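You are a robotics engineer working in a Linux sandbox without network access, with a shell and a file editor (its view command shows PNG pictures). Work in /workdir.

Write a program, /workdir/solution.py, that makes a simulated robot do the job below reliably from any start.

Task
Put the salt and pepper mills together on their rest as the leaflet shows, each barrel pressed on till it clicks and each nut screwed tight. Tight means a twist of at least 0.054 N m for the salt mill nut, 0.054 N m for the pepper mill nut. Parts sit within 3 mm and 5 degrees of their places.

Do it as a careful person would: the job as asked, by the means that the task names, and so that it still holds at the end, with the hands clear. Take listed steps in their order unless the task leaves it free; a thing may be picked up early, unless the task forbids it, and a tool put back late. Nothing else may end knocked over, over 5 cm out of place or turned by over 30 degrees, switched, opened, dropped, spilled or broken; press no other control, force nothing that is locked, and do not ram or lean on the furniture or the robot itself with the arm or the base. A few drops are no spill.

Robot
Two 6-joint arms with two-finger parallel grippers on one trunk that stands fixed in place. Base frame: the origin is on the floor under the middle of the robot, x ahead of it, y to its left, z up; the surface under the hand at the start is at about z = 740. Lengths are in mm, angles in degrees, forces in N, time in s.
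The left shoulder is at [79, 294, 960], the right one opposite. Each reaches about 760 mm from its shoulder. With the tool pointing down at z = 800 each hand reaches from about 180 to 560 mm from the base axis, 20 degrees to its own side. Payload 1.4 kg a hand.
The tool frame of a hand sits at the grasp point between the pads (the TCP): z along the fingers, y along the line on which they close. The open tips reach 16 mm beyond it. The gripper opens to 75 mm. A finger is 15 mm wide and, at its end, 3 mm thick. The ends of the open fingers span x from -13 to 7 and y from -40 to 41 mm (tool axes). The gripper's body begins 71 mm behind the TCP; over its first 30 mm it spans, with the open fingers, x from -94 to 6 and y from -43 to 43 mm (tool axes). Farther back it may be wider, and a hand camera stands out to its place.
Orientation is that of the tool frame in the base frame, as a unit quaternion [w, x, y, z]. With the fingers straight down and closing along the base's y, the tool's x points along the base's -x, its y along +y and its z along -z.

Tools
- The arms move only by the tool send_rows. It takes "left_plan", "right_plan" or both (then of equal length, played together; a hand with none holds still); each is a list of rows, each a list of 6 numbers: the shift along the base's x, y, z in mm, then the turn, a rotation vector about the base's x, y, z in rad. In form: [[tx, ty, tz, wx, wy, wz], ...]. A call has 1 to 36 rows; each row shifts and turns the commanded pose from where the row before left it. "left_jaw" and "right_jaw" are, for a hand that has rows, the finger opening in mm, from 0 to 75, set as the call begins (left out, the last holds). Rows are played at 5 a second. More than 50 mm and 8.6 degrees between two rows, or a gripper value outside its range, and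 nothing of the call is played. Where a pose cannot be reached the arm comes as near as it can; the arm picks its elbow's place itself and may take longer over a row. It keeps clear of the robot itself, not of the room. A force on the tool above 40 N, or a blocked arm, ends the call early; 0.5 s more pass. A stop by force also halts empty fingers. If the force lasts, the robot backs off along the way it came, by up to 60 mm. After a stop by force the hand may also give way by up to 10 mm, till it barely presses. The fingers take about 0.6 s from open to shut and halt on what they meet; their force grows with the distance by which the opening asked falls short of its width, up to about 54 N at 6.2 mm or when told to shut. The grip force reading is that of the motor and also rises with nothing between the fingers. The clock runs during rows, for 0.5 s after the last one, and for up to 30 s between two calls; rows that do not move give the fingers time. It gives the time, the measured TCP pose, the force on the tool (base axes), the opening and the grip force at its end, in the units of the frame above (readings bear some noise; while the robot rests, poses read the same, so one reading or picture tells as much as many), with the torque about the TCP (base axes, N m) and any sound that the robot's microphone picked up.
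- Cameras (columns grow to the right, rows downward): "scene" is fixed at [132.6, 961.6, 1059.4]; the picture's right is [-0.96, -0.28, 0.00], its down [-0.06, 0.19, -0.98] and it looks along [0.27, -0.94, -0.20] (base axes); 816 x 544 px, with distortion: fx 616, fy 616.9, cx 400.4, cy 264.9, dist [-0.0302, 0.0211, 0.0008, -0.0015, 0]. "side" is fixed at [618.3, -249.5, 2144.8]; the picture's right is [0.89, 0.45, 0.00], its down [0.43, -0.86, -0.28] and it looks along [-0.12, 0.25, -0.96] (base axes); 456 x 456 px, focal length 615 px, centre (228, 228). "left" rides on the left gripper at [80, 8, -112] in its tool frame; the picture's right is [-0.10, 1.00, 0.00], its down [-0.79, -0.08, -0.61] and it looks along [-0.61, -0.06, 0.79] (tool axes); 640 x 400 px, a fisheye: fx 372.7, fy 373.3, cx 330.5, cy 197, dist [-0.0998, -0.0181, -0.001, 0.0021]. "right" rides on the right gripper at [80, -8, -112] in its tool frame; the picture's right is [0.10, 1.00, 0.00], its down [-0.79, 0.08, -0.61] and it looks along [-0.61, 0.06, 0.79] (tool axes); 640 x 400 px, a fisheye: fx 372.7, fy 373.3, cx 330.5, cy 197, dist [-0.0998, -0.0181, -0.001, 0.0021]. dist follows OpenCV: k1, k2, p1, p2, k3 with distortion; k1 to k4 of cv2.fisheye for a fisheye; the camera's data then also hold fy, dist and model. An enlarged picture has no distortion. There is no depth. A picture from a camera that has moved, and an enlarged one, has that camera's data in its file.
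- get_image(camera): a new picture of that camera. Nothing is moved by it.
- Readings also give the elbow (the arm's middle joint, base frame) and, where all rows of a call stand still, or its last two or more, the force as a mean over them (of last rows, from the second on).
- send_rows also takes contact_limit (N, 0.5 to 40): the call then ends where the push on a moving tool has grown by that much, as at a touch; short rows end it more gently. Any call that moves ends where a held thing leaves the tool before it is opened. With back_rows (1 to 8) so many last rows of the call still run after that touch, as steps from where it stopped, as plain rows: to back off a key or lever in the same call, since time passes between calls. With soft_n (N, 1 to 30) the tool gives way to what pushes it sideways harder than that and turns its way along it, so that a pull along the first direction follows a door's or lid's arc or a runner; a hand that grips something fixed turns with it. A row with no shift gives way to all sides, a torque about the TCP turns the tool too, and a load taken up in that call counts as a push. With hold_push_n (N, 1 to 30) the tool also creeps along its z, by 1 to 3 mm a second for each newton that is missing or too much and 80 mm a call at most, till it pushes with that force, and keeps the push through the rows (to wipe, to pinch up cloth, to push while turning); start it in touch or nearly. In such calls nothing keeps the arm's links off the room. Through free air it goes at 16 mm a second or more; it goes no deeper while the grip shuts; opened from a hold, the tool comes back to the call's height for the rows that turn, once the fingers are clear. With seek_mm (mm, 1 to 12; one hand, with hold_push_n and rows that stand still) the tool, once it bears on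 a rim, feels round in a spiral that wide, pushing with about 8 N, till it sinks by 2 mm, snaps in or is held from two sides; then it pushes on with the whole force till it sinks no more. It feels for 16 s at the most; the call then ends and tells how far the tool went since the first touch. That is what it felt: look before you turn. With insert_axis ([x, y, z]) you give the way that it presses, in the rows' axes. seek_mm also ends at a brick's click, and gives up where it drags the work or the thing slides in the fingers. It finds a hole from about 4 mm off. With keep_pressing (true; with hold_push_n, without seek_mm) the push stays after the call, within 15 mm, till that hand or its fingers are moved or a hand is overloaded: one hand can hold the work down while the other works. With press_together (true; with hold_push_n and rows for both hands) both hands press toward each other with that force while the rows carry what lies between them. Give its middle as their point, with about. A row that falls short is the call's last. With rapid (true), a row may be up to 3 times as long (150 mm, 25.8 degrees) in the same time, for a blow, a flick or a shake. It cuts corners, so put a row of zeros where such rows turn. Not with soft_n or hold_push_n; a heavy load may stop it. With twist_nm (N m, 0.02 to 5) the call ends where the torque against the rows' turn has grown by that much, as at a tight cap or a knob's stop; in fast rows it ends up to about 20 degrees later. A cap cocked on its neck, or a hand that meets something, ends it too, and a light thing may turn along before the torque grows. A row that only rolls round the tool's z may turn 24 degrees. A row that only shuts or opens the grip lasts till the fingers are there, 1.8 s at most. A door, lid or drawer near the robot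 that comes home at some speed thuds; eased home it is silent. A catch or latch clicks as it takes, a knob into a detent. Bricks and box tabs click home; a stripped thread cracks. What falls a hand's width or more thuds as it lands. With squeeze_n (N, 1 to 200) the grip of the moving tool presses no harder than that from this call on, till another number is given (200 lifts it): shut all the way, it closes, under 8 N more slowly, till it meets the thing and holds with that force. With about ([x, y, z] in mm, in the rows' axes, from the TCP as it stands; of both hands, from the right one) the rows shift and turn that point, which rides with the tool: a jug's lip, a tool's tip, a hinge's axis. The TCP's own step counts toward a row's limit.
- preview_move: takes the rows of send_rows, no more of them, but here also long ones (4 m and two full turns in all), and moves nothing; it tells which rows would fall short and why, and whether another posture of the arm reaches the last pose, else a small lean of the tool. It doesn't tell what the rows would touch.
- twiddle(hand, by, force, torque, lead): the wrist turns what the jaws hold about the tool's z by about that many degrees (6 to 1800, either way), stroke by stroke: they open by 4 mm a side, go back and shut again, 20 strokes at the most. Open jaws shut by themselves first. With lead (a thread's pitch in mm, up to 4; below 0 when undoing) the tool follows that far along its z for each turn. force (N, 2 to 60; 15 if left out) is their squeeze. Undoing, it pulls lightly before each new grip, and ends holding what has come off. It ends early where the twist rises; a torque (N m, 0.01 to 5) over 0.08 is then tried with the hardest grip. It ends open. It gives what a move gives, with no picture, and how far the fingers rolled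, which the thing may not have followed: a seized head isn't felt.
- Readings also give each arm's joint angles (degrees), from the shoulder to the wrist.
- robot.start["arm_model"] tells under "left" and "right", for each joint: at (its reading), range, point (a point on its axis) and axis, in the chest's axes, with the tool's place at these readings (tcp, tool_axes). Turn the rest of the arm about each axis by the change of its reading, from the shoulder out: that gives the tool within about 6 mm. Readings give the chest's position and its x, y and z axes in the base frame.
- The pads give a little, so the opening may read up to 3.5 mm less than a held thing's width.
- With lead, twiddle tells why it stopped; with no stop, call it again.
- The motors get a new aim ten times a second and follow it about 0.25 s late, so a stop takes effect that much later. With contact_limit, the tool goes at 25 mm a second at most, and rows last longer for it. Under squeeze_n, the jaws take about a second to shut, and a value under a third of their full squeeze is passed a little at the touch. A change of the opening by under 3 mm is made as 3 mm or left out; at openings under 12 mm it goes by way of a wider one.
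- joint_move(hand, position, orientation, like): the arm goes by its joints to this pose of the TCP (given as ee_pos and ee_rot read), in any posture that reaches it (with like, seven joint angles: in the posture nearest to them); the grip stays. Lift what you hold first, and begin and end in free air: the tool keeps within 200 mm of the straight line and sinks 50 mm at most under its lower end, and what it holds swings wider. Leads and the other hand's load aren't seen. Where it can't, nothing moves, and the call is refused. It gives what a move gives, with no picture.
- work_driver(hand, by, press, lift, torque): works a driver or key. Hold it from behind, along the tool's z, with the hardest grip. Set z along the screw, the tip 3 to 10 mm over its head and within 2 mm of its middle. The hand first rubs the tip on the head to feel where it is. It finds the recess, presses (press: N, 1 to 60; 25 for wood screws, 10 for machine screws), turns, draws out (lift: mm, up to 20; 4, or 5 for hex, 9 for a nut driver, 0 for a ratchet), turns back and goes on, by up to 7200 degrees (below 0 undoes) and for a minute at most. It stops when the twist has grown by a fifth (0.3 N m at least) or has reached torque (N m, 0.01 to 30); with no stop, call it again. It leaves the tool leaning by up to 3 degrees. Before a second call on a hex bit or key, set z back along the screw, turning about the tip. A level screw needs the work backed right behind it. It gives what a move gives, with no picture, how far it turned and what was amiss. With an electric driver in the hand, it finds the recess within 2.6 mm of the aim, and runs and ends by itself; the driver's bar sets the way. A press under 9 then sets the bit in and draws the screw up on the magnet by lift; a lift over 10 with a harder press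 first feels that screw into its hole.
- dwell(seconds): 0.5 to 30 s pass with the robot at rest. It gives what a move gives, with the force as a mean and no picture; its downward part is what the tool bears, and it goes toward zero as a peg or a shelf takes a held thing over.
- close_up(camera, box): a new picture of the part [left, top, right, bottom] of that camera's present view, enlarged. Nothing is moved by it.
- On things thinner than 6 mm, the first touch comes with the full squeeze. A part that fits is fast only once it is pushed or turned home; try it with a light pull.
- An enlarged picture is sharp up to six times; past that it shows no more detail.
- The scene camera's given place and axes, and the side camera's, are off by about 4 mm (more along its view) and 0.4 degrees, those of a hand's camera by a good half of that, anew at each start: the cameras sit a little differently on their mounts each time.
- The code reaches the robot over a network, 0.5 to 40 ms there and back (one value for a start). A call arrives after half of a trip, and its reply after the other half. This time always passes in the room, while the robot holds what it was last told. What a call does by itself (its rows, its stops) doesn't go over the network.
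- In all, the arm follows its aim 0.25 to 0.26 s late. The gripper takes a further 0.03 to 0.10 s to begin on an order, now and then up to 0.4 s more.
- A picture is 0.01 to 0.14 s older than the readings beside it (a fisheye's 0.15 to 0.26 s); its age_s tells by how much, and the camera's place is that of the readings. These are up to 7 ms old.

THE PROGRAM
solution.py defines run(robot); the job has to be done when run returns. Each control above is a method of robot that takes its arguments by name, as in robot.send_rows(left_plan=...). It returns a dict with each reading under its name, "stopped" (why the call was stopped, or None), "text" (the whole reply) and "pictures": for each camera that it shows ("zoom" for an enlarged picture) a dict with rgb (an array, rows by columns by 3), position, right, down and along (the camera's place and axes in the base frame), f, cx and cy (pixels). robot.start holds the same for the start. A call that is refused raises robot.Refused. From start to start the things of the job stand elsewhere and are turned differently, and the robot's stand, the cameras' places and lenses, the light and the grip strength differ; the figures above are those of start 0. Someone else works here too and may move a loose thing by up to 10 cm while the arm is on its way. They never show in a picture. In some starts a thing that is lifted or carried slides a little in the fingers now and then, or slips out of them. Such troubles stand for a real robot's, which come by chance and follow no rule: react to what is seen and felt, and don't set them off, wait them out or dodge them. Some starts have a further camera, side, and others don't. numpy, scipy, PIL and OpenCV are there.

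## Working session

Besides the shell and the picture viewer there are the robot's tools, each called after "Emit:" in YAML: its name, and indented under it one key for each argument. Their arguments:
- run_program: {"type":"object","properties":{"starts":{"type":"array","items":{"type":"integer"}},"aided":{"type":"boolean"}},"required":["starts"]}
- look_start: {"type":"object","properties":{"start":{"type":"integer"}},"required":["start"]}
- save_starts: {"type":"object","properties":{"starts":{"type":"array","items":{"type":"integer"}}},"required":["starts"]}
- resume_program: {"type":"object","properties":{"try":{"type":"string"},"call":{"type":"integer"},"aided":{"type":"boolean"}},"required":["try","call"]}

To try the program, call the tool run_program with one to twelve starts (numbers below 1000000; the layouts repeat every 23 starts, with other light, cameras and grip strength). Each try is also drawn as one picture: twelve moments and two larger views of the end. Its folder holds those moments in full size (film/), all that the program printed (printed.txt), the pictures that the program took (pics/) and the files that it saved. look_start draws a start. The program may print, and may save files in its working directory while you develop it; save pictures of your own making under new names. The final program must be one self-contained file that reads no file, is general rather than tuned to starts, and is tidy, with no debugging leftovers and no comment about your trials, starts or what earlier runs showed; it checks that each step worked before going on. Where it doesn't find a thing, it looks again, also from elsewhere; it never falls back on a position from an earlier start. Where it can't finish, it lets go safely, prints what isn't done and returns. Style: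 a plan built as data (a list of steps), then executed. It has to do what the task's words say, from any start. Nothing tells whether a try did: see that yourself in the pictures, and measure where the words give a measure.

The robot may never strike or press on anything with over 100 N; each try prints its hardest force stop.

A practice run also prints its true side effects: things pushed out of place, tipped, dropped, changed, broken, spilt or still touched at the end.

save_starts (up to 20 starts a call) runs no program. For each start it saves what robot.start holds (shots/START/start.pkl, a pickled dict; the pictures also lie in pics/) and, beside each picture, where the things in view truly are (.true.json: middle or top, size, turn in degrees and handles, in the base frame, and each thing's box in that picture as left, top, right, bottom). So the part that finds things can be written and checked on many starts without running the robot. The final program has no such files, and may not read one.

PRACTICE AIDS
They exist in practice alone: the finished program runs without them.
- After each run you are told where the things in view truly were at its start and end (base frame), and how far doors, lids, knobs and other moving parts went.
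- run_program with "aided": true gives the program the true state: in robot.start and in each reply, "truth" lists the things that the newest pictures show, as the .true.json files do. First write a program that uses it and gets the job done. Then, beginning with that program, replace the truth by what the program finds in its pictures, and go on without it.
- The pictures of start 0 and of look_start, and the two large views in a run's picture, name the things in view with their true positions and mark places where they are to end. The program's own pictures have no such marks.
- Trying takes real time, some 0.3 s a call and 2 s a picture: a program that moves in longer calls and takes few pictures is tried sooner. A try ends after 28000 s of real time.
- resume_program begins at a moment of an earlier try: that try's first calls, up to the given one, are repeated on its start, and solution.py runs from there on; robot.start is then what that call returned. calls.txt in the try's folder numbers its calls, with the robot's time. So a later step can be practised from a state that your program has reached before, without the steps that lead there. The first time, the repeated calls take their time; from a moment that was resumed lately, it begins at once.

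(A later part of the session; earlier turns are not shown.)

```bash
cd /workdir; ls; wc -l m/*.py; cat m/f_scene.py
```

```text
build.py
cal2.py
calib.pkl
calib.py
calib2.pkl
ck.py
cmdp.py
det.pkl
dev.py
ed.py
errm.py
errm2.py
keys.pkl
lay.py
lg.sh
lr.sh
m
m_018
m_020
m_021
m_022
m_023
m_026
m_027
m_030
m_031
mk.sh
mock.py
mont.py
obs.pkl
old
p1.py
p2.py
par.pkl
path285.pkl
pics
replay.py
runs
shapes0.py
shots
solution.py
src
start0
survey.pkl
t_a.py
t_arm.py
t_blk.py
t_block.py
t_burr.py
t_cal.py
t_crop.py
t_dbg.py
t_det.py
t_det2.py
t_det3.py
t_drop.py
t_drop2.py
t_fin.py
t_fin2.py
t_fr.py
t_hand.py
t_j.py
t_key2.py
t_key3.py
t_key3b.py
t_keys.py
t_lost.py
t_nut.py
t_obs.py
t_ov.py
t_r.py
t_tone.py
t_x4.py
tapio.py
tr.sh
trk.py
x1.py
x2.py
x3.py
x4.py
x5.py
x6.py
x7.py
x8.py
   210 m/a_geometry.py
   296 m/b_shapes.py
   235 m/c_vision.py
   182 m/d_belief.py
   195 m/e_arm.py
   348 m/f_scene.py
   381 m/g_planner.py
   809 m/h_job.py
  2656 total
from e_arm import *


# ---------------------------------------------------------------- the things on the table

TEMPLATES = {kind: Template(shape) for kind, shape in SHAPES.items() if kind != 'fingers'}
TABLE_CELLS = grid(np.arange(180, 840, 10.0), np.arange(-640, 641, 10.0), [TABLE])
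KEY_STEP = 0.5 * DEG
BARE, FARTHEST = 0.035, 725
HIDDEN, GONE, THERE, MOVED = range(4)
COUNTS = {'holder': 1, **{kind: 2 for kind in PARTS}}
USUAL_RESTINGS = [(kind, SHAPES[kind].restings[kind == 'barrel']) for kind in COUNTS if kind != 'shaft']
ALL_RESTINGS = [(kind, resting) for kind in COUNTS for resting in SHAPES[kind].restings]
LIKELY = {'rest': 0.6, 'holder': 0.62, 'barrel': 0.5}
WARMTH = {'shaft': 3, 'ring': 4}
Sighting = namedtuple('Sighting', 'kind pose centre support evidence')


def lying(shape, T, shift_mm, turn_deg):
    """The covariance, in its own axes, of a thing that lies or leans in about this pose. A short one may rock on its side."""
    level = inverse(T) @ shift(*T[:3, 3])
    turn_deg *= 1 if tilt(T) > 0.1 else 0.5
    rocks = abs(T[2, 2]) < 0.9 and shape.height < 40
    loose = spread(2, 2, 2, 6, 6, 0) if shape.leans(T) else rocks * spread(0.7, 0.7, 0, 5, 5, 0)
    return turned(level, spread(shift_mm, shift_mm, 0.2, 0.15, 0.15, turn_deg)) + turned(shift(*shape.centre), loose)


def within_reach(point):
    return any(np.linalg.norm((point - shoulder(side))[:2]) < FARTHEST for side in SIDES)


def shows_burr(found):
    """Whether the fit of a shaft is borne out at its burr; any straight edge bears out its bar."""
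    burr = found.backing[found.points[:, 2] < BAR_BOTTOM]
    return burr.sum() > 0.25 * max(len(burr), 40)


class Thing(Frame):
    """A thing with its pose. Its doubt is how it may have been displaced since it was last seen."""

    def __init__(self, belief):
        super().__init__(belief, None, np.eye(4), np.zeros((6, 6)))
        self.tones = []

    def become(self, kind, parent, local, covariance, doubt):
        self.kind, self.shape, self.doubt = kind, SHAPES[kind], doubt
        self.reset(parent, local, covariance)
        self.supports, self.misses = [], 0
        self.forget_key()

    def forget_key(self):
        self.votes, self.key_felt = np.zeros(round((self.shape.key_period or KEY_STEP) / KEY_STEP)), False

    @property
    def key(self):
        """The angle of its slots, lugs or square in its own axes."""
        return self.votes.argmax() * KEY_STEP

    def feel_key(self, direction):
        """Takes in that a flat of the thing faces in this direction."""
        x, y, _ = direction @ self.pose[:3, :3]
        self.votes = 1.0 * (np.arange(len(self.votes)) == round(np.arctan2(y, x) / KEY_STEP) % len(self.votes))
        self.key_felt = True

    @property
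    def tone(self):
        tones, weights = np.transpose([(0, 1e-6), *self.tones])
        return np.average(tones, weights=weights)

    @property
    def trust(self):
        """How well most pictures bear the thing out; a single one counts for less."""
        return np.median([*self.supports, 0.2])

    @property
    def keyed_pose(self):
        return self.pose @ spin(2, self.key)

    @property
    def centre(self):
        return carry(self.pose, self.shape.centre[None])[0]

    @property
    def corners(self):
        return carry(self.pose, self.shape.corners)

    def edges(self, T):
        return self.shape.edges(inverse(T)[:3, 3], self.key if self.votes.any() else None)


class Scene:
    """All things found so far, and the looking that finds and follows them."""

    def __init__(self, belief, arms):
        self.belief, self.arms = belief, arms
        self.things, self.lost, self.decoys, self.spare = [], [], [], Thing(self.belief)
        self.busy, self.sorting = np.full(len(TABLE_CELLS), np.inf), True

    def of_kind(self, kind):
        return [thing for thing in self.things if thing.kind == kind]

    def add(self, kind, parent, local, covariance, doubt):
        """A thing of this kind has been found: one that was lost, or else a new one."""
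        thing = next((thing for thing in self.lost if thing.kind == kind), None) or Thing(self.belief)
        if thing in self.lost:
            self.lost.remove(thing)
        thing.become(kind, parent, local, covariance, doubt)
        self.things.append(thing)
        return thing

    def lose(self, thing):
        """The thing is no longer where it was last seen."""
        thing.hang_on(None)
        self.things.remove(thing)
        self.lost.append(thing)

    def dismiss(self, thing):
        """What was taken for a thing is something else."""
        self.things.remove(thing)
        self.decoys.append(thing)

    def unhidden(self, arm, view, thing):
        """A function that keeps those of a thing's edges that neither a hand nor another thing hides."""
        to_camera = inverse(arm.camera.pose)
        hands = [(other, inverse(to_camera @ other.hand.pose)) for other in self.arms if thing.kind != 'fingers'
                 and (other is arm or np.linalg.norm(other.hand.pose[:3, 3] - thing.centre) < 200)]
        sight = unit(thing.centre - arm.camera.pose[:3, 3])
        others = [(other.shape, inverse(to_camera @ other.pose)) for other in self.things if other is not thing
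                  and np.linalg.norm(np.cross(other.centre - thing.centre, sight))
                  < np.linalg.norm(other.shape.corners[-1] - other.shape.centre) + np.linalg.norm(thing.shape.corners[-1] - thing.shape.centre)]

        def keep(T, edges):
            seen = carry(T, edges.points)
            shown = view.holds(view.project(seen))
            for other, back in hands:
                shown &= ~hand_hides(back[:3, 3], carry(back, seen), other.opening, 0.7 if other is arm else 1.2)
            for shape, back in others:
                if shown.any():
                    shown[shown] = ~shape.hides(back[:3, 3], carry(back, seen[shown]))
            return pick_edges(edges, shown)

        return keep

    def measure(self, arm, view, thing, doubt=0.0, least_shown=0.0):
        """The fit of a thing in the view, or None if too little of it shows."""
        T, H = thing.seen_from(arm.camera)
        if not view.holds(view.project(carry(T, thing.shape.skin))).any():
            return None
        keep, whole = self.unhidden(arm, view, thing), thing.edges(T)
        points = keep(T, whole).points
        if len(points) < max(25, least_shown * len(whole.points)):
            return None
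        covariance = H @ self.belief.covariance @ H.T + model_error(T, points) + doubt
        return fit(view, T, covariance, lambda T: keep(T, thing.edges(T)))

    def observe(self, arm, view, thing, least_shown=0.15, doubt=1):
        """Takes in what the view shows of a thing, and tells whether it is HIDDEN, GONE, THERE or MOVED a little.

        doubt scales how far from its believed pose the thing is also looked for. Where the rest seems to have moved,
        it may as well be the arm that is off.
        """
        found = self.measure(arm, view, thing, 0.0, least_shown)
        if found is None:
            return HIDDEN
        displaced = self.measure(arm, view, thing, doubt ** 2 * thing.doubt) if doubt else None
        moved = displaced is not None and displaced.support > found.support + (0.07 if found.surprise < 20 else -0.03)
        found = displaced if moved else found
        thing.supports.append(found.support)
        note('observe', arm, view, thing, found, moved)
        if found.support < (0.33 + 0.05 * doubt if moved else 0.28):
            return GONE
        if moved:
            thing.loosen(doubt ** 2 * thing.doubt)
            arm.hand.drift(1, 40 * (thing.kind == 'rest'))
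        softened = np.linalg.inv(np.eye(6) + found.information @ model_error(found.pose, found.points))
        self.belief.update(thing.seen_from(arm.camera)[1], softened @ found.information, softened @ found.pull)
        if thing.shape.round and self.sorting and found.support > 0.4:
            self.read_tone(arm, view, thing)
        if thing.shape.key_period and not thing.key_felt:
            self.read_key(arm, view, thing, found.pose)
        return MOVED if moved else THERE

    def read_key(self, arm, view, thing, T):
        """Votes on the angle of a thing's key.

        An edge counts as much as a turn would move it across itself, and a view as much as it has one clear answer.
        """
        keep, eye, votes = self.unhidden(arm, view, thing), inverse(T)[:3, 3], np.zeros(len(thing.votes))
        near, pixels_a_mm = T @ spin(2, np.arange(-6, 6) * KEY_STEP), view.f / T[2, 3]
        for k in range(6, len(votes), 12):
            edges = keep(T, thing.shape.key_edges(eye, k * KEY_STEP))
            if len(edges.points):
                relief, stroke = view.relief(moved_edges(near, edges))
                way = unit(view.project(carry(near @ spin(2, 0.01), edges.points)) - view.project(carry(near, edges.points)))
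                weight = np.linalg.norm(stroke, axis=-1) / pixels_a_mm * (1 - (way * unit(stroke)).sum(-1) ** 2)
                votes[k - 6:k + 6] = (relief * weight).sum(1) / (weight.sum(1) + 10)
        votes = gaussian_filter1d(votes, 1.2, mode='wrap') - gaussian_filter1d(votes, 16, mode='wrap')
        rival = np.roll(votes, -votes.argmax())[16:-16].max() / max(votes.max(), 1e-6)
        clear = np.clip(2 * (1 - rival), 0.1, 1)
        thing.votes = (1 - 0.3 * clear) * thing.votes + clear * np.maximum(votes, 0) * min(1, pixels_a_mm / 6) ** 2
        note('key', view, thing, T, 100 * votes)

    def read_tone(self, arm, view, thing):
        """Notes how pale the thing's wall is beside what it stands on, which is high for the salt mill's parts.

        Its ceramic burrs are warmer in hue than the steel ones, its other parts cooler than wood and brass.
        """
        T = inverse(arm.camera.pose) @ thing.pose
        wall, facing = thing.shape.wall(inverse(T)[:3, 3])
        shown = self.unhidden(arm, view, thing)(T, wall).points
        floor = carry(thing.parent.pose, thing.parent.shape.corners)[:, 2].max() if thing.parent else TABLE
        radius = np.linalg.norm((carry(thing.pose, thing.shape.skin) - thing.centre)[:, :2], axis=1).max()
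        around = carry(inverse(arm.camera.pose), arc((*thing.centre[:2], floor), radius + 11, 2.0).points)
        around = around[view.holds(view.project(around))]
        if len(shown) > 20 and len(around) > 20:
            red, green, blue = np.transpose([np.median(sample(view.image, view.project(X)), axis=0) for X in (carry(T, shown), around)])
            own, beside = np.log(green) + WARMTH.get(thing.kind, -6) * (red - blue) / (red + blue)
            thing.tones.append((own - beside, facing ** 2 * len(shown) / len(wall.points) * min(view.f / T[2, 3], 4)))

    def look(self, arms, *things, frame=None, doubt=1):
        """Takes a close picture of the things with each arm, and tells for each thing whether it is HIDDEN, GONE or THERE.

        Where one picture moves a thing, the pictures before it are taken in once more.
        """
        frame = np.concatenate([thing.corners for thing in things]) if frame is None else frame
        views, answers = [(arm, arm.picture(frame)) for arm in arms], []
        for (arm, view), rest in itertools.product(views, set(self.of_kind('rest')) - set(things)):
            self.observe(arm, view, rest, doubt=min(doubt, 1))
        for thing in things:
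            seen = []
            for k, (arm, view) in enumerate(views):
                seen.append(self.observe(arm, view, thing, doubt=doubt))
                for earlier in views[:k] if seen[-1] == MOVED else []:
                    self.observe(*earlier, thing, doubt=0)
            answers.append(min(max(seen), THERE))
        return answers

    def see_fingers(self, arm):
        """Places the camera on its hand by where it sees the open fingers."""
        self.spare.become('fingers', arm.hand, np.eye(4), spread(0.1, 0.1, 0.1, 0.05, 0.05, 0.05), 0.0)
        self.observe(arm, arm.picture(self.spare.corners), self.spare)

    def sightings(self, arm, view, restings, hint=None):
        """What the view seems to show besides the known things, best first; with a hint, only what is near it."""
        camera, mount, found = arm.camera.pose, arm.camera.local, []
        cells = grid(*(np.arange(4.0, size, 8) for size in view.size[::-1]))[:, ::-1]
        open_view = ~hand_hides(mount[:3, 3], carry(mount, 300 * view.rays(cells)), arm.opening, 3).reshape(view.size[1] // 8, -1)
        low, high = (hint.centre - 30, hint.centre + 30) if hint else (TABLE_CELLS[0], TABLE_CELLS[-1])

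        def spots(step):
            places = grid(np.arange(low[0], high[0], step), np.arange(low[1], high[1], step), [TABLE + 10])
            seen = carry(inverse(camera), places)
            pixels = view.project(seen)
            shown = view.holds(pixels, 10) & (seen[:, 2] < 600)
            columns, rows = (pixels[shown] // 8).astype(int).T
            return places[shown][open_view[rows, columns], :2]

        def guesses(kind, resting):
            """A nut on its side mirrors the table and shows little outline, so each spot of its size is tried at all bearings."""
            if kind == 'nut' and abs(resting[2, 2]) < 0.5:
                return [(kind, T @ turn @ resting) for _, T in guesses(kind, np.eye(4)) for turn in spin(2, np.arange(0, 360, 20) * DEG)]
            best = detect(view, camera, open_view, TEMPLATES[kind], resting, spots, self.floor, 2 if hint else 5)
            return [(kind, T) for score, T in best if score > 0.33]

        hinted = [(hint.kind, hint.pose)] if hint else []
        for kind, T in itertools.chain(hinted, *(guesses(*way) for way in restings)):
            shape = SHAPES[kind]
            self.spare.become(kind, None, T, lying(shape, T, 1.5, 2), 0.0)
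            if shape.round and not within_reach(self.spare.centre) or self.explained(self.spare.centre, camera[:3, 3]) \
                    or shape.leans(T) and self.nearest(carry(T, shape.skin)) > 10:
                continue
            good = self.measure(arm, view, self.spare, 0.0, 0.65)
            if good and good.support > 0.36 and (kind != 'shaft' or shows_burr(good)):
                T, length = camera @ good.pose, np.sqrt(len(good.points) * getattr(shape, 'step', 2.0))
                T, support = (T, good.support - 0.1) if shape.leans(T) else (self.laid(kind, T), good.support)
                found.append(Sighting(kind, T, carry(T, shape.centre[None])[0], support, (support - 0.25) * length))
        return sorted(found, key=lambda sighting: -sighting.evidence)

    def explained(self, point, eye):
        """Whether a known thing is at the point or in front of it."""
        return self.nearest(point + unit(eye - point) * np.arange(0, 200, 4.0)[:, None]) < 2

    def nearest(self, points):
        """The least distance from the points to a known thing."""
        return min((thing.shape.distance(carry(inverse(thing.pose), points)).min() for thing in self.things + self.decoys), default=np.inf)

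    def scan(self, arm, restings, least=0.0):
        """Looks from where the arm is for things that lie in one of these ways, and adds those that fit at least so well."""
        view, kinds = arm.picture(), {kind for kind, _ in restings}
        others = set(COUNTS if self.sorting else PARTS) - kinds if 'rest' not in kinds else []
        rivals = restings + [usual for usual in USUAL_RESTINGS if usual[0] in others]
        for thing in sorted(self.things, key=lambda thing: -len(thing.shape.skin)):
            self.observe(arm, view, thing, 0.6, doubt=int(not thing.shape.round))
        self.map_table(arm, view)
        tried = []
        for hint in self.sightings(arm, view, restings):
            shape, centre = SHAPES[hint.kind], hint.centre
            if hint.support < LIKELY.get(hint.kind, 0.42) or self.explained(centre, arm.camera.pose[:3, 3]) \
                    or any(np.linalg.norm(centre - other) < 15 for other in tried):
                continue
            tried.append(centre)
            close = arm.picture(carry(hint.pose, shape.corners))
            best = self.sightings(arm, close, rivals, hint)
            note('inspect', hint, best, close)
            on_print = not self.sorting and self.busy[cdist(TABLE_CELLS, [centre]).argmin()] > BARE
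            if best and best[0].kind in kinds and best[0].support > max(least, 0.65 * on_print, LIKELY.get(best[0].kind, 0.42)):
                shape, T = SHAPES[best[0].kind], best[0].pose
                thing = self.add(best[0].kind, None, T, lying(shape, T, 6, 3), lying(shape, T, 8, 6))
                self.observe(arm, close, thing)
                if thing.kind == 'holder':
                    self.find_shafts(arm, thing)
                if least:
                    return

    def floor(self, places):
        """The height of what a thing at each place would lie on: the table or, if it has fallen there, the rest or the holder."""
        heights = np.full(len(places), TABLE)
        for block in [] if self.sorting else self.of_kind('rest') + self.of_kind('holder'):
            inside = block.shape.distance(carry(inverse(block.pose), np.c_[places[:, :2], np.full(len(places), TABLE + 5)])) < 0
            heights[inside] = TABLE + block.shape.corners[-1, 2]
        return heights

    def laid(self, kind, T):
        """The pose nearest to T in which a thing of this kind lies at rest."""
        shape = SHAPES[kind]
        resting = min(shape.restings, key=lambda R: abs(tilt(R) - tilt(T)))
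        centre = carry(T, shape.centre[None])[0]
        bearing = np.arctan2(T[1, 2], T[0, 2]) if abs(resting[2, 2]) < 0.999 else heading(T @ inverse(resting))
        level = shift(*centre[:2], self.floor(centre[None])[0]) @ spin(2, bearing) @ resting
        return level @ spin(2, heading(inverse(level) @ T))

    def find_shafts(self, arm, holder):
        """Looks into both sockets of the holder."""
        self.things = [thing for thing in self.things if thing.parent is not holder]
        for x in (-32, 32):
            shaft = self.add('shaft', holder, shift(x, 0, 13), spread(0.5, 0.5, 0.3, 1, 1, 0), spread(1, 1, 1, 2, 2, 0))
            self.observe(arm, arm.picture(shaft.corners), shaft)
        for shaft in sorted(self.of_kind('shaft'), key=lambda shaft: np.inf if shaft.parent is not holder else sum(shaft.supports))[:-2]:
            self.things.remove(shaft)

    def map_table(self, arm, view):
        """Keeps, for each cell of the table, the least contrast that any view showed round it."""
        seen, mount = carry(inverse(arm.camera.pose), TABLE_CELLS), arm.camera.local
        pixels = view.project(seen)
        shown = view.holds(pixels, 12) & (seen[:, 2] < 600) & ~hand_hides(mount[:3, 3], carry(mount, seen), arm.opening, 6)
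        contrast = cv2.dilate(cv2.blur(view.contrast, (3, 3)), np.ones((21, 21), np.uint8))
        columns, rows = pixels[shown].astype(int).T
        self.busy[shown] = np.minimum(self.busy[shown], contrast[rows, columns])
```

```bash
cd /workdir; sed -n 1,420p m/h_job.py
```

```text
from g_planner import *


# ---------------------------------------------------------------- the work

SURVEY = [(x, y, pitch) for y, order in ((120, 1), (370, -1))
          for x, pitch in ((280, -10), (390, 2), (470, 15), (500, 28))[::order]]
MIDDLE, LOOK_ABOVE = (450, 0), 22
LAG, TOUCH = 3.5, 3.0
ON_FLATS, WITHIN_FLANGE = 6.6, 36
FIRST_STROKE, NUT_JAW, OVER_NUT = 90 * DEG, 42, 22
TIGHT, SURE_TWIST = 54, 130
ATTEMPTS = 14


def first_stroke(centre):
    """The motions of the hand in the stroke that starts a nut on its thread."""
    return swung(centre, -FIRST_STROKE * np.array([1, 2, 3]) / 3)


class Mill:
    def __init__(self, name, x):
        self.name, self.recess = name, shift(x, 9.5, 13)
        self.parts, self.presses = {}, 0
        self.clicked = self.latched = self.snug = self.tight = False

    def covers(self, part):
        """Whether the part is in this mill, with a later one on over it."""
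        return part in list(filter(None, map(self.parts.get, PARTS)))[:-1]


class Job:
    def __init__(self, robot):
        belief, self.troubles = Belief(), (Trouble, robot.Refused, np.linalg.LinAlgError)
        self.arms = [Arm(robot, belief, side) for side in ('right', 'left')]
        self.arms[0].other, self.arms[1].other = self.arms[::-1]
        self.scene = Scene(belief, self.arms)
        self.planner = Planner(self.scene, self.arms)
        self.mills = {'salt': Mill('salt', -50), 'pepper': Mill('pepper', 50)}
        self.calibrated = self.looked_over = False

    @property
    def rest(self):
        return next(thing for thing in self.scene.things + self.scene.lost if thing.kind == 'rest')

    # -- getting about

    def travel(self, arm, T, jaw=None):
        """Goes to the pose once the other arm is out of the way."""
        if not arm.other.parked and not arm.other.held:
            try:
                self.park(arm.other)
            except NoPath:
                self.park(arm)
                self.park(arm.other)
        self.go(arm, T, jaw)

    def go(self, arm, T, jaw=None):
        """Goes to the pose. The fingers are set as it leaves or, if they have no room there, as it arrives."""
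        jaw = None if jaw == arm.jaw else jaw
        late = jaw is not None and min(self.planner.room(arm, arm.hand.pose, opening) for opening in (jaw, arm.opening)) < 10
        corners, paces = self.planner.route(arm, T, arm.opening if late or jaw is None else jaw)
        arm.drop_trim()
        arm.move(corners, paces, 0 if late else 2, jaw=None if late else jaw)
        if np.linalg.norm(arm.miss(T)) > 25:
            raise Trouble(f'something holds the {arm.side} hand back')
        if late:
            arm.hold(3, jaw=jaw)
        arm.rebase(0.5)

    def park(self, arm):
        self.go(arm, parking(arm.side))
        arm.parked = True

    # -- finding the things

    def sees(self, arm, thing):
        """Looks at a thing, and farther round if it is not just where it is believed to be."""
        if self.scene.look([arm], thing) != [GONE]:
            return True
        around = np.concatenate([thing.corners + 25 * step for step in np.r_[np.eye(3), -np.eye(3)]])
        return self.scene.look([arm], thing, frame=around, doubt=3) == [THERE]

    def see(self, arm, thing):
        """Looks at a thing that has to be there. If it is gone, it or what it stands in is lost; a covered part cannot be gone."""
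        if self.sees(arm, thing) or any(mill.covers(thing) for mill in self.mills.values()):
            return
        if thing is not arm.held:
            carried_off = isinstance(thing.parent, Thing) and thing.parent.kind == 'holder' and not self.sees(arm, thing.parent)
            self.lose(thing.parent if carried_off else thing)
        raise Trouble(f'the {thing.kind} is not where it should be')

    def lose(self, thing):
        self.unseat(thing)
        self.scene.lose(thing)

    def survey(self, order):
        """Takes the hands over the table in this order of their poses, and gives the arm at each."""
        views = []
        for arm, (x, y, pitch) in itertools.product(self.arms, SURVEY):
            back, lean = grid([0, 15, 30], [0, 4, 8, 12]).T
            poses = shift(x - back, -y * SIDES[arm.side], 970) @ tool_turn(0, (pitch + lean) * DEG)
            views.append((arm, poses[arm.reaches(poses).argmax()]))
        for arm, T in sorted(views, key=lambda view: order(*view)):
            self.travel(arm, T)
            yield arm

    def visit(self, point, distance, aside=0.0):
        """Takes the hand that sees the point best to its view, this far aside of straight on, and gives that arm."""
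        options = []
        for arm in self.arms:
            bearing = np.arctan2(*(point - shoulder(arm.side))[1::-1])
            cost, T = self.planner.vantage(arm, point, distance, bearing + aside, 15 * DEG)
            options.append((cost + arm.parked, arm, T))
        cost, arm, T = min(options, key=lambda option: option[0])
        if not np.isfinite(cost):
            raise NoPath('no hand gets a view of the place')
        self.travel(arm, T, 75)
        return arm

    def tour(self, place, *asides):
        """Visits views of the table that begin with the place and then spread from it, once from each side, and gives the arm at each."""
        place = np.r_[place[:2], TABLE]
        spots = sorted(grid([300, 480, 660], np.arange(-440, 441, 220), [TABLE]), key=lambda spot: np.linalg.norm(spot - place))
        for aside, (point, more) in itertools.product(asides, [(place, 0), (place, 50), *((spot, 0) for spot in spots)]):
            with suppress(NoPath):
                yield self.visit(point, 350, (aside + more) * DEG * np.sign(point[1] + 1))

    def is_real(self, thing):
        """Looks from more sides at a thing that few pictures bear out; a print or a chance edge does not pass."""
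        for aside in (-40, 40, 0):
            if thing.trust < 0.45 and len(thing.supports) < 4:
                with suppress(NoPath):
                    self.scene.look([self.visit(thing.centre, 280, aside * DEG)], thing, doubt=0)
        return thing.trust > 0.32

    def sees_in_mill(self, mill, part):
        """Whether a lost part is seen, from any of three sides, to have dropped into its place in the mill."""
        self.scene.add(part.kind, None, part.pose, part.doubt, part.doubt)
        self.seat(mill, part)
        for aside in (0, 40, -40):
            with suppress(NoPath):
                if self.sees(self.visit(part.centre, 200, aside * DEG), part) and max(part.supports, default=0) > 0.5:
                    return True
        self.lose(part)
        return False

    def seek(self, thing):
        """Finds a lost thing again: in the mill over which it was lost, else lying on the table, else leaning on something."""
        last, shape = thing.centre, thing.shape
        for mill in self.mills.values():
            if thing.kind in PARTS and thing.kind not in mill.parts and self.on_mill(mill, last) and self.sees_in_mill(mill, thing):
                return
        faint = thing.kind in ('nut', 'shaft')
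        for aside, poses, least in ((0, shape.restings, 0.45 if faint else 0.55), (-45, shape.restings + shape.leanings, 0.42)):
            for arm in self.tour(last, aside):
                self.scene.scan(arm, [(thing.kind, T) for T in poses], least)
                if thing in self.scene.things and not self.is_real(thing):
                    self.lose(thing)
                if thing in self.scene.things:
                    thing.doubt = thing.doubt + shape.round * spread(3, 3, 3, 4, 4, 0)
                    return
        raise Hopeless(f'the {thing.kind} cannot be found again')

    def has_rest(self):
        return bool(self.scene.of_kind('rest'))

    def find_rest(self):
        for arm in self.arms:
            self.go(arm, shift(300, -300 * SIDES[arm.side], 980) @ tool_turn(0, 0), 75)
            self.scene.see_fingers(arm)
        for arm in itertools.chain(self.survey(lambda _, T: (abs(T[1, 3]), abs(T[0, 3] - 380) // 60)), self.tour(MIDDLE, 0, -45)):
            self.scene.scan(arm, [('rest', np.eye(4))], 0.6)
            if self.has_rest():
                return
        raise Hopeless('the rest is not found')

    def calibrate(self):
        """Each hand looks at the rest from three sides, which shows how its arm truly stands."""
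        for arm in sorted(self.arms, key=lambda arm: arm.parked):
            bearing = np.arctan2(*(self.rest.centre - shoulder(arm.side))[1::-1])
            for yaw, pitch in ((-35, 20), (0, 0), (35, 20)):
                self.travel(arm, self.planner.vantage(arm, self.rest.centre, 330, bearing + yaw * DEG, pitch * DEG)[1])
                self.see(arm, self.rest)
            self.scene.see_fingers(arm)
        self.calibrated = True

    def sift(self):
        """Dismisses the finds that are not real, and gives the kinds of which too few are left."""
        for thing in [thing for thing in self.scene.things if thing.kind in COUNTS and thing.parent is None]:
            if not self.is_real(thing):
                self.scene.dismiss(thing)
        return [kind for kind, count in COUNTS.items() if len(self.scene.of_kind(kind)) < count]

    def find_parts(self):
        for arm in self.survey(lambda arm, _: arm.parked):
            self.scene.scan(arm, USUAL_RESTINGS)
        missing = self.sift()
        for aside, restings in ((0, USUAL_RESTINGS), (-45, ALL_RESTINGS)):
            for arm in self.tour(MIDDLE, aside) if missing else []:
                self.scene.scan(arm, [(kind, resting) for kind, resting in restings if kind in missing])
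                missing = self.sift()
                if not missing:
                    break
        note('things', self)
        if missing:
            raise Hopeless(f'a {missing[0]} is not found')
        for kind, count in COUNTS.items():
            for thing in sorted(self.scene.of_kind(kind), key=lambda thing: -thing.trust)[count:]:
                self.scene.dismiss(thing)
        self.planner.take_stock()
        self.scene.sorting = False

    def choose_part(self, mill, kind):
        """The part of this kind that belongs to the mill: the paler one is the salt mill's."""
        pair = sorted(self.scene.of_kind(kind), key=lambda thing: thing.tone)
        free = [thing for thing in pair if all(thing is not other.parts.get(kind) for other in self.mills.values())]
        return mill.parts.get(kind) or free[-1 if mill.name == 'salt' else 0]

    # -- taking and setting down

    def come_down_on(self, arm, part, grasp):
        """Puts the open fingers round the part, and gives the pose that the hand should have there; None if that has to be planned anew."""
        planned = part.keyed_pose @ grasp
        jaw = self.planner.roomiest(arm, planned, max(PARTS[part.kind].width, 52 * (part.kind == 'barrel')), [part])
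        self.travel(arm, shift(z=HOVER) @ planned, WITHIN_FLANGE if part.kind == 'collar' and tilt(part.pose) < 25 * DEG else jaw)
        self.see(arm, part)
        turn = heading(inverse(part.pose) @ planned @ inverse(grasp))
        if part.kind in ('ring', 'shaft'):
            turn += wrap(part.key - turn, part.shape.key_period)
        grasp = spin(2, turn) @ grasp
        change = step_between(planned, part.pose @ grasp)
        if np.linalg.norm(change[:3]) > 6 or np.linalg.norm(change[3:]) > 10 * DEG:
            return None
        arm.glide(shift(z=14) @ part.pose @ grasp)
        arm.rebase()
        self.see(arm, part)
        arm.glide(shift(z=3) @ part.pose @ grasp, 6)
        arm.rebase()
        arm.play([arm.joints(part.pose @ grasp)])
        arm.settle(part.pose @ grasp)
        return part.pose @ grasp

    def grip(self, arm, part, T):
        """Takes the part with the hand at the pose; False if the fingers have strayed or met a standing shaft's corners, and must come anew."""
        arm.shut(32)
        note('grip', arm, part, arm.miss(T) @ T[:3, :3])
        if np.linalg.norm((arm.miss(T) @ T[:3, :3])[::2]) > 4 + part.misses:
            part.misses += 1
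            self.let_go(arm)
            return False
        if not arm.has(part):
            self.lose(part)
            raise Trouble(f'the {part.kind} is not between the fingers')
        if part.kind == 'shaft' and arm.opening < ON_FLATS:
            part.feel_key(arm.hand.pose[:3, 1])
        elif part.kind == 'shaft' and tilt(part.pose) < 25 * DEG and not part.key_felt:
            part.feel_key((spin(2, np.pi / 4) @ arm.hand.pose)[:3, 1])
            self.let_go(arm)
            return False
        self.unseat(part)
        part.hang_on(arm.hand)
        at_pads = inverse(part.local) @ shift(*GRIP_POINT)
        part.loosen(turned(at_pads, spread(0.5, 3, 0.3, 2, 0.7, 0.7)))
        for along in (-8, 8):
            part.confine(arm.hand, (at_pads[2, 3] + along) * UP, 1, 0, 0.15)
        part.doubt = turned(at_pads, spread(2.5, 0.3, 2.5, 1, 5, 1)) + spread(0, 0, 14 * (part.kind == 'shaft'), 0, 0, 0)
        arm.held = part
        return True

    def lift(self, arm):
        """Raises the held part straight up, till it is clear of what it stood in or on."""
        part = arm.held
        own, others = skins([part]), skins(thing for thing in self.scene.things if thing is not part)
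        under = others[cdist(others[:, :2], np.r_[own, [part.centre]][:, :2]).min(1) < 10]
        clear = max(under[:, 2].max(initial=0) + 14, TABLE + 28)
        for _ in range(5):
            rise = clear - skins([part])[:, 2].min()
            if rise < 2:
                return
            T = shift(z=rise + 3) @ arm.hand.pose
            if arm.reaches(T):
                arm.glide(T, 8)
            else:
                arm.move(self.planner.way_up(arm, arm.hand.pose, T[2, 3], 0), 8)
            arm.rebase()
        raise Trouble(f'the {part.kind} does not come up')

    def let_go(self, arm):
        arm.relax()
        arm.open(self.planner.roomiest(arm, arm.hand.pose, arm.opening))
        arm.held = None

    @staticmethod
    def back_off(arm, height):
        """Raises the open hand by the height, or by as much of it as it reaches."""
        poses = shift(z=height * np.array([1, 0.7, 0.4])) @ arm.hand.pose
        for T in poses[arm.reaches(poses)][:1]:
            arm.glide(T, 10)

    def lower(self, arm, pose_at, entry, bottom):
        """Lowers the held part, steering it until it is at the entry; True if it meets something above the bottom.

        pose_at(height) is the part's way. It is counted in heights above the place where the part belongs.
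        Where the part stays behind, the hand pushes rather than asks for more, since a soft arm would stray sideways.
        """
        part, pauses, push = arm.held, 0, 0.0
        height = asked = self.height(part, pose_at)
        while height > bottom:
            off = np.linalg.norm((part.pose[:3, 3] - pose_at(height)[:3, 3])[:2])
            far = entry - height > 16 and asked - max(bottom, 0) > 20 and not push
            if push:
                asked = height - LAG
            elif height > entry + 0.5 and off > np.interp(height - entry, (4, 10, 12), (1.1, 2.5, 99)) and pauses < 6:
                pauses += 1
            else:
                asked = max(bottom, 0) + 10 if far else min(asked, height + 1) - (2.5 if height < entry + 9 else 5)
            if far:
                arm.glide(pose_at(asked) @ inverse(part.local), contact_limit=9)
            else:
                arm.play([arm.joints(pose_at(asked) @ inverse(part.local), push, part.local[:3, 3])])
            before, height = height, self.height(part, pose_at)
            note('lower', arm, asked, pose_at(asked) @ inverse(part.local), push)
            if push >= TOUCH and before - height < 1:
                return True
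            if height - asked > LAG - bool(push) and before - height < 1:
                push += 1
            else:
                if (height > entry + 0.5 or far) and not push:
                    arm.rebase(0.6, arm.joints(pose_at(height) @ inverse(part.local)))
                push = 0.0
        return False

    @staticmethod
    def height(part, pose_at):
        return part.pose[2, 3] - pose_at(0)[2, 3]

    def wiggle(self, arm, pose_at, twist):
        """Rubs the held part round on what it has met, turning it to and fro; True if it sinks."""
        part = arm.held
        start = self.height(part, pose_at)
        for size in (0.4, 0.7, 1):
            turns = np.linspace(0, 4 * np.pi, 17)[1:]
            path = [shift(*(5.5 * size * np.array([np.cos(a), np.sin(a)]))) @ pose_at(start - 2) @ spin(2, size * twist * np.sin(a / 2))
                    for a in turns]
            arm.play([arm.joints(T @ inverse(part.local), 1.5, part.local[:3, 3]) for T in [*path, pose_at(start - 2)]])
            note('wiggle', arm, start, self.height(part, pose_at))
            if self.height(part, pose_at) < max(start - 2, PARTS[part.kind].slides):
                return True
        return False

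    def set_down(self, arm, T):
        part = arm.held
        self.travel(arm, shift(z=HOVER) @ T @ inverse(part.local))
        self.sees(arm, part)
        arm.glide(shift(z=12) @ T @ inverse(part.local))
        arm.rebase()
        self.lower(arm, lambda height: shift(z=height) @ T, 5, -1)
        self.let_go(arm)
        T = self.scene.laid(part.kind, part.pose)
        part.reset(None, T, lying(part.shape, T, 2, 2))
        part.doubt = lying(part.shape, T, 8, 6)
        if tilt(T) > 0.1:
            part.forget_key()
        self.back_off(arm, HOVER)
        self.see(arm, part)

    def put_aside(self, arm):
        """Sets the held part down at the free place that is easiest to reach; if need be, just as it is held."""
        part = arm.held
        self.lift(arm)
        as_held = shift(*-part.centre[:2], -skins([part])[:, 2].min()) @ part.keyed_pose
        for poses in (None, [as_held]):
            options = [self.planner.best_turn(arm, stop) for stop in self.planner.free_places(part, poses)]
            cost, *choice = min(options, key=lambda option: option[0], default=[np.inf])
            if np.isfinite(cost):
                return self.set_down(arm, choice[1])
        raise Trouble(f'no place is found to set the {part.kind} down')

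    def empty_hands(self, but=None):
        for arm in self.arms:
            if arm.held not in (None, but):
                self.put_aside(arm)

    # -- building the mills

    def seat_pose(self, mill, kind):
        """Where the part belongs, turned as its key asks."""
        guide = {'ring': 'foot', 'head': 'shaft'}.get(kind)
        T = self.rest.pose @ mill.recess @ shift(z=PARTS[kind].seat)
        return shift(*T[:3, 3]) @ spin(2, heading(mill.parts[guide].keyed_pose) if guide else 0.0)

    def on_mill(self, mill, point):
        return np.linalg.norm((point - self.seat_pose(mill, 'foot')[:3, 3])[:2]) < 40

    def standing(self, mill):
        return [self.rest, *mill.parts.values()]

    @staticmethod
    def approach(kind):
        """The height above its seat at which the part is brought over the mill."""
        return LOOK_ABOVE + {'foot': RECESS, 'shaft': SHAPES['foot'].height}.get(kind, SHAFT_TIP) - PARTS[kind].seat

    def goal(self, mill, kind):
        handling, T = PARTS[kind], self.seat_pose(mill, kind)
        onward = np.zeros(len(TURNS))
        motions = shift(z=np.array([0.5, 1]) * (self.approach(kind) + 10 - handling.slides))
        if kind in ('ring', 'head'):
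            onward[np.abs(wrap(BEARINGS[0], SHAPES[kind].key_period)) > 0.01] = np.inf
        if kind == 'foot':
            out = min((T[:3, 3] - shoulder(side) for side in SIDES), key=np.linalg.norm)
            onward = (wrap(BEARINGS[0] - np.arctan2(out[1], out[0]), np.pi) / (40 * DEG)) ** 2
        if kind == 'nut':
            motions = [motions[-1], *first_stroke(T[:3, 3])]
        return Place(shift(z=handling.slides) @ T, motions, self.standing(mill), onward)

    def on_axis(self, mill, part, guide, turn, height):
        """The upright pose of the part at a height above its seat, on the axis of the guide."""
        seat = self.seat_pose(mill, part.kind)
        axis = self.rest.pose @ mill.recess if guide == 'rest' else mill.parts[guide].pose
```

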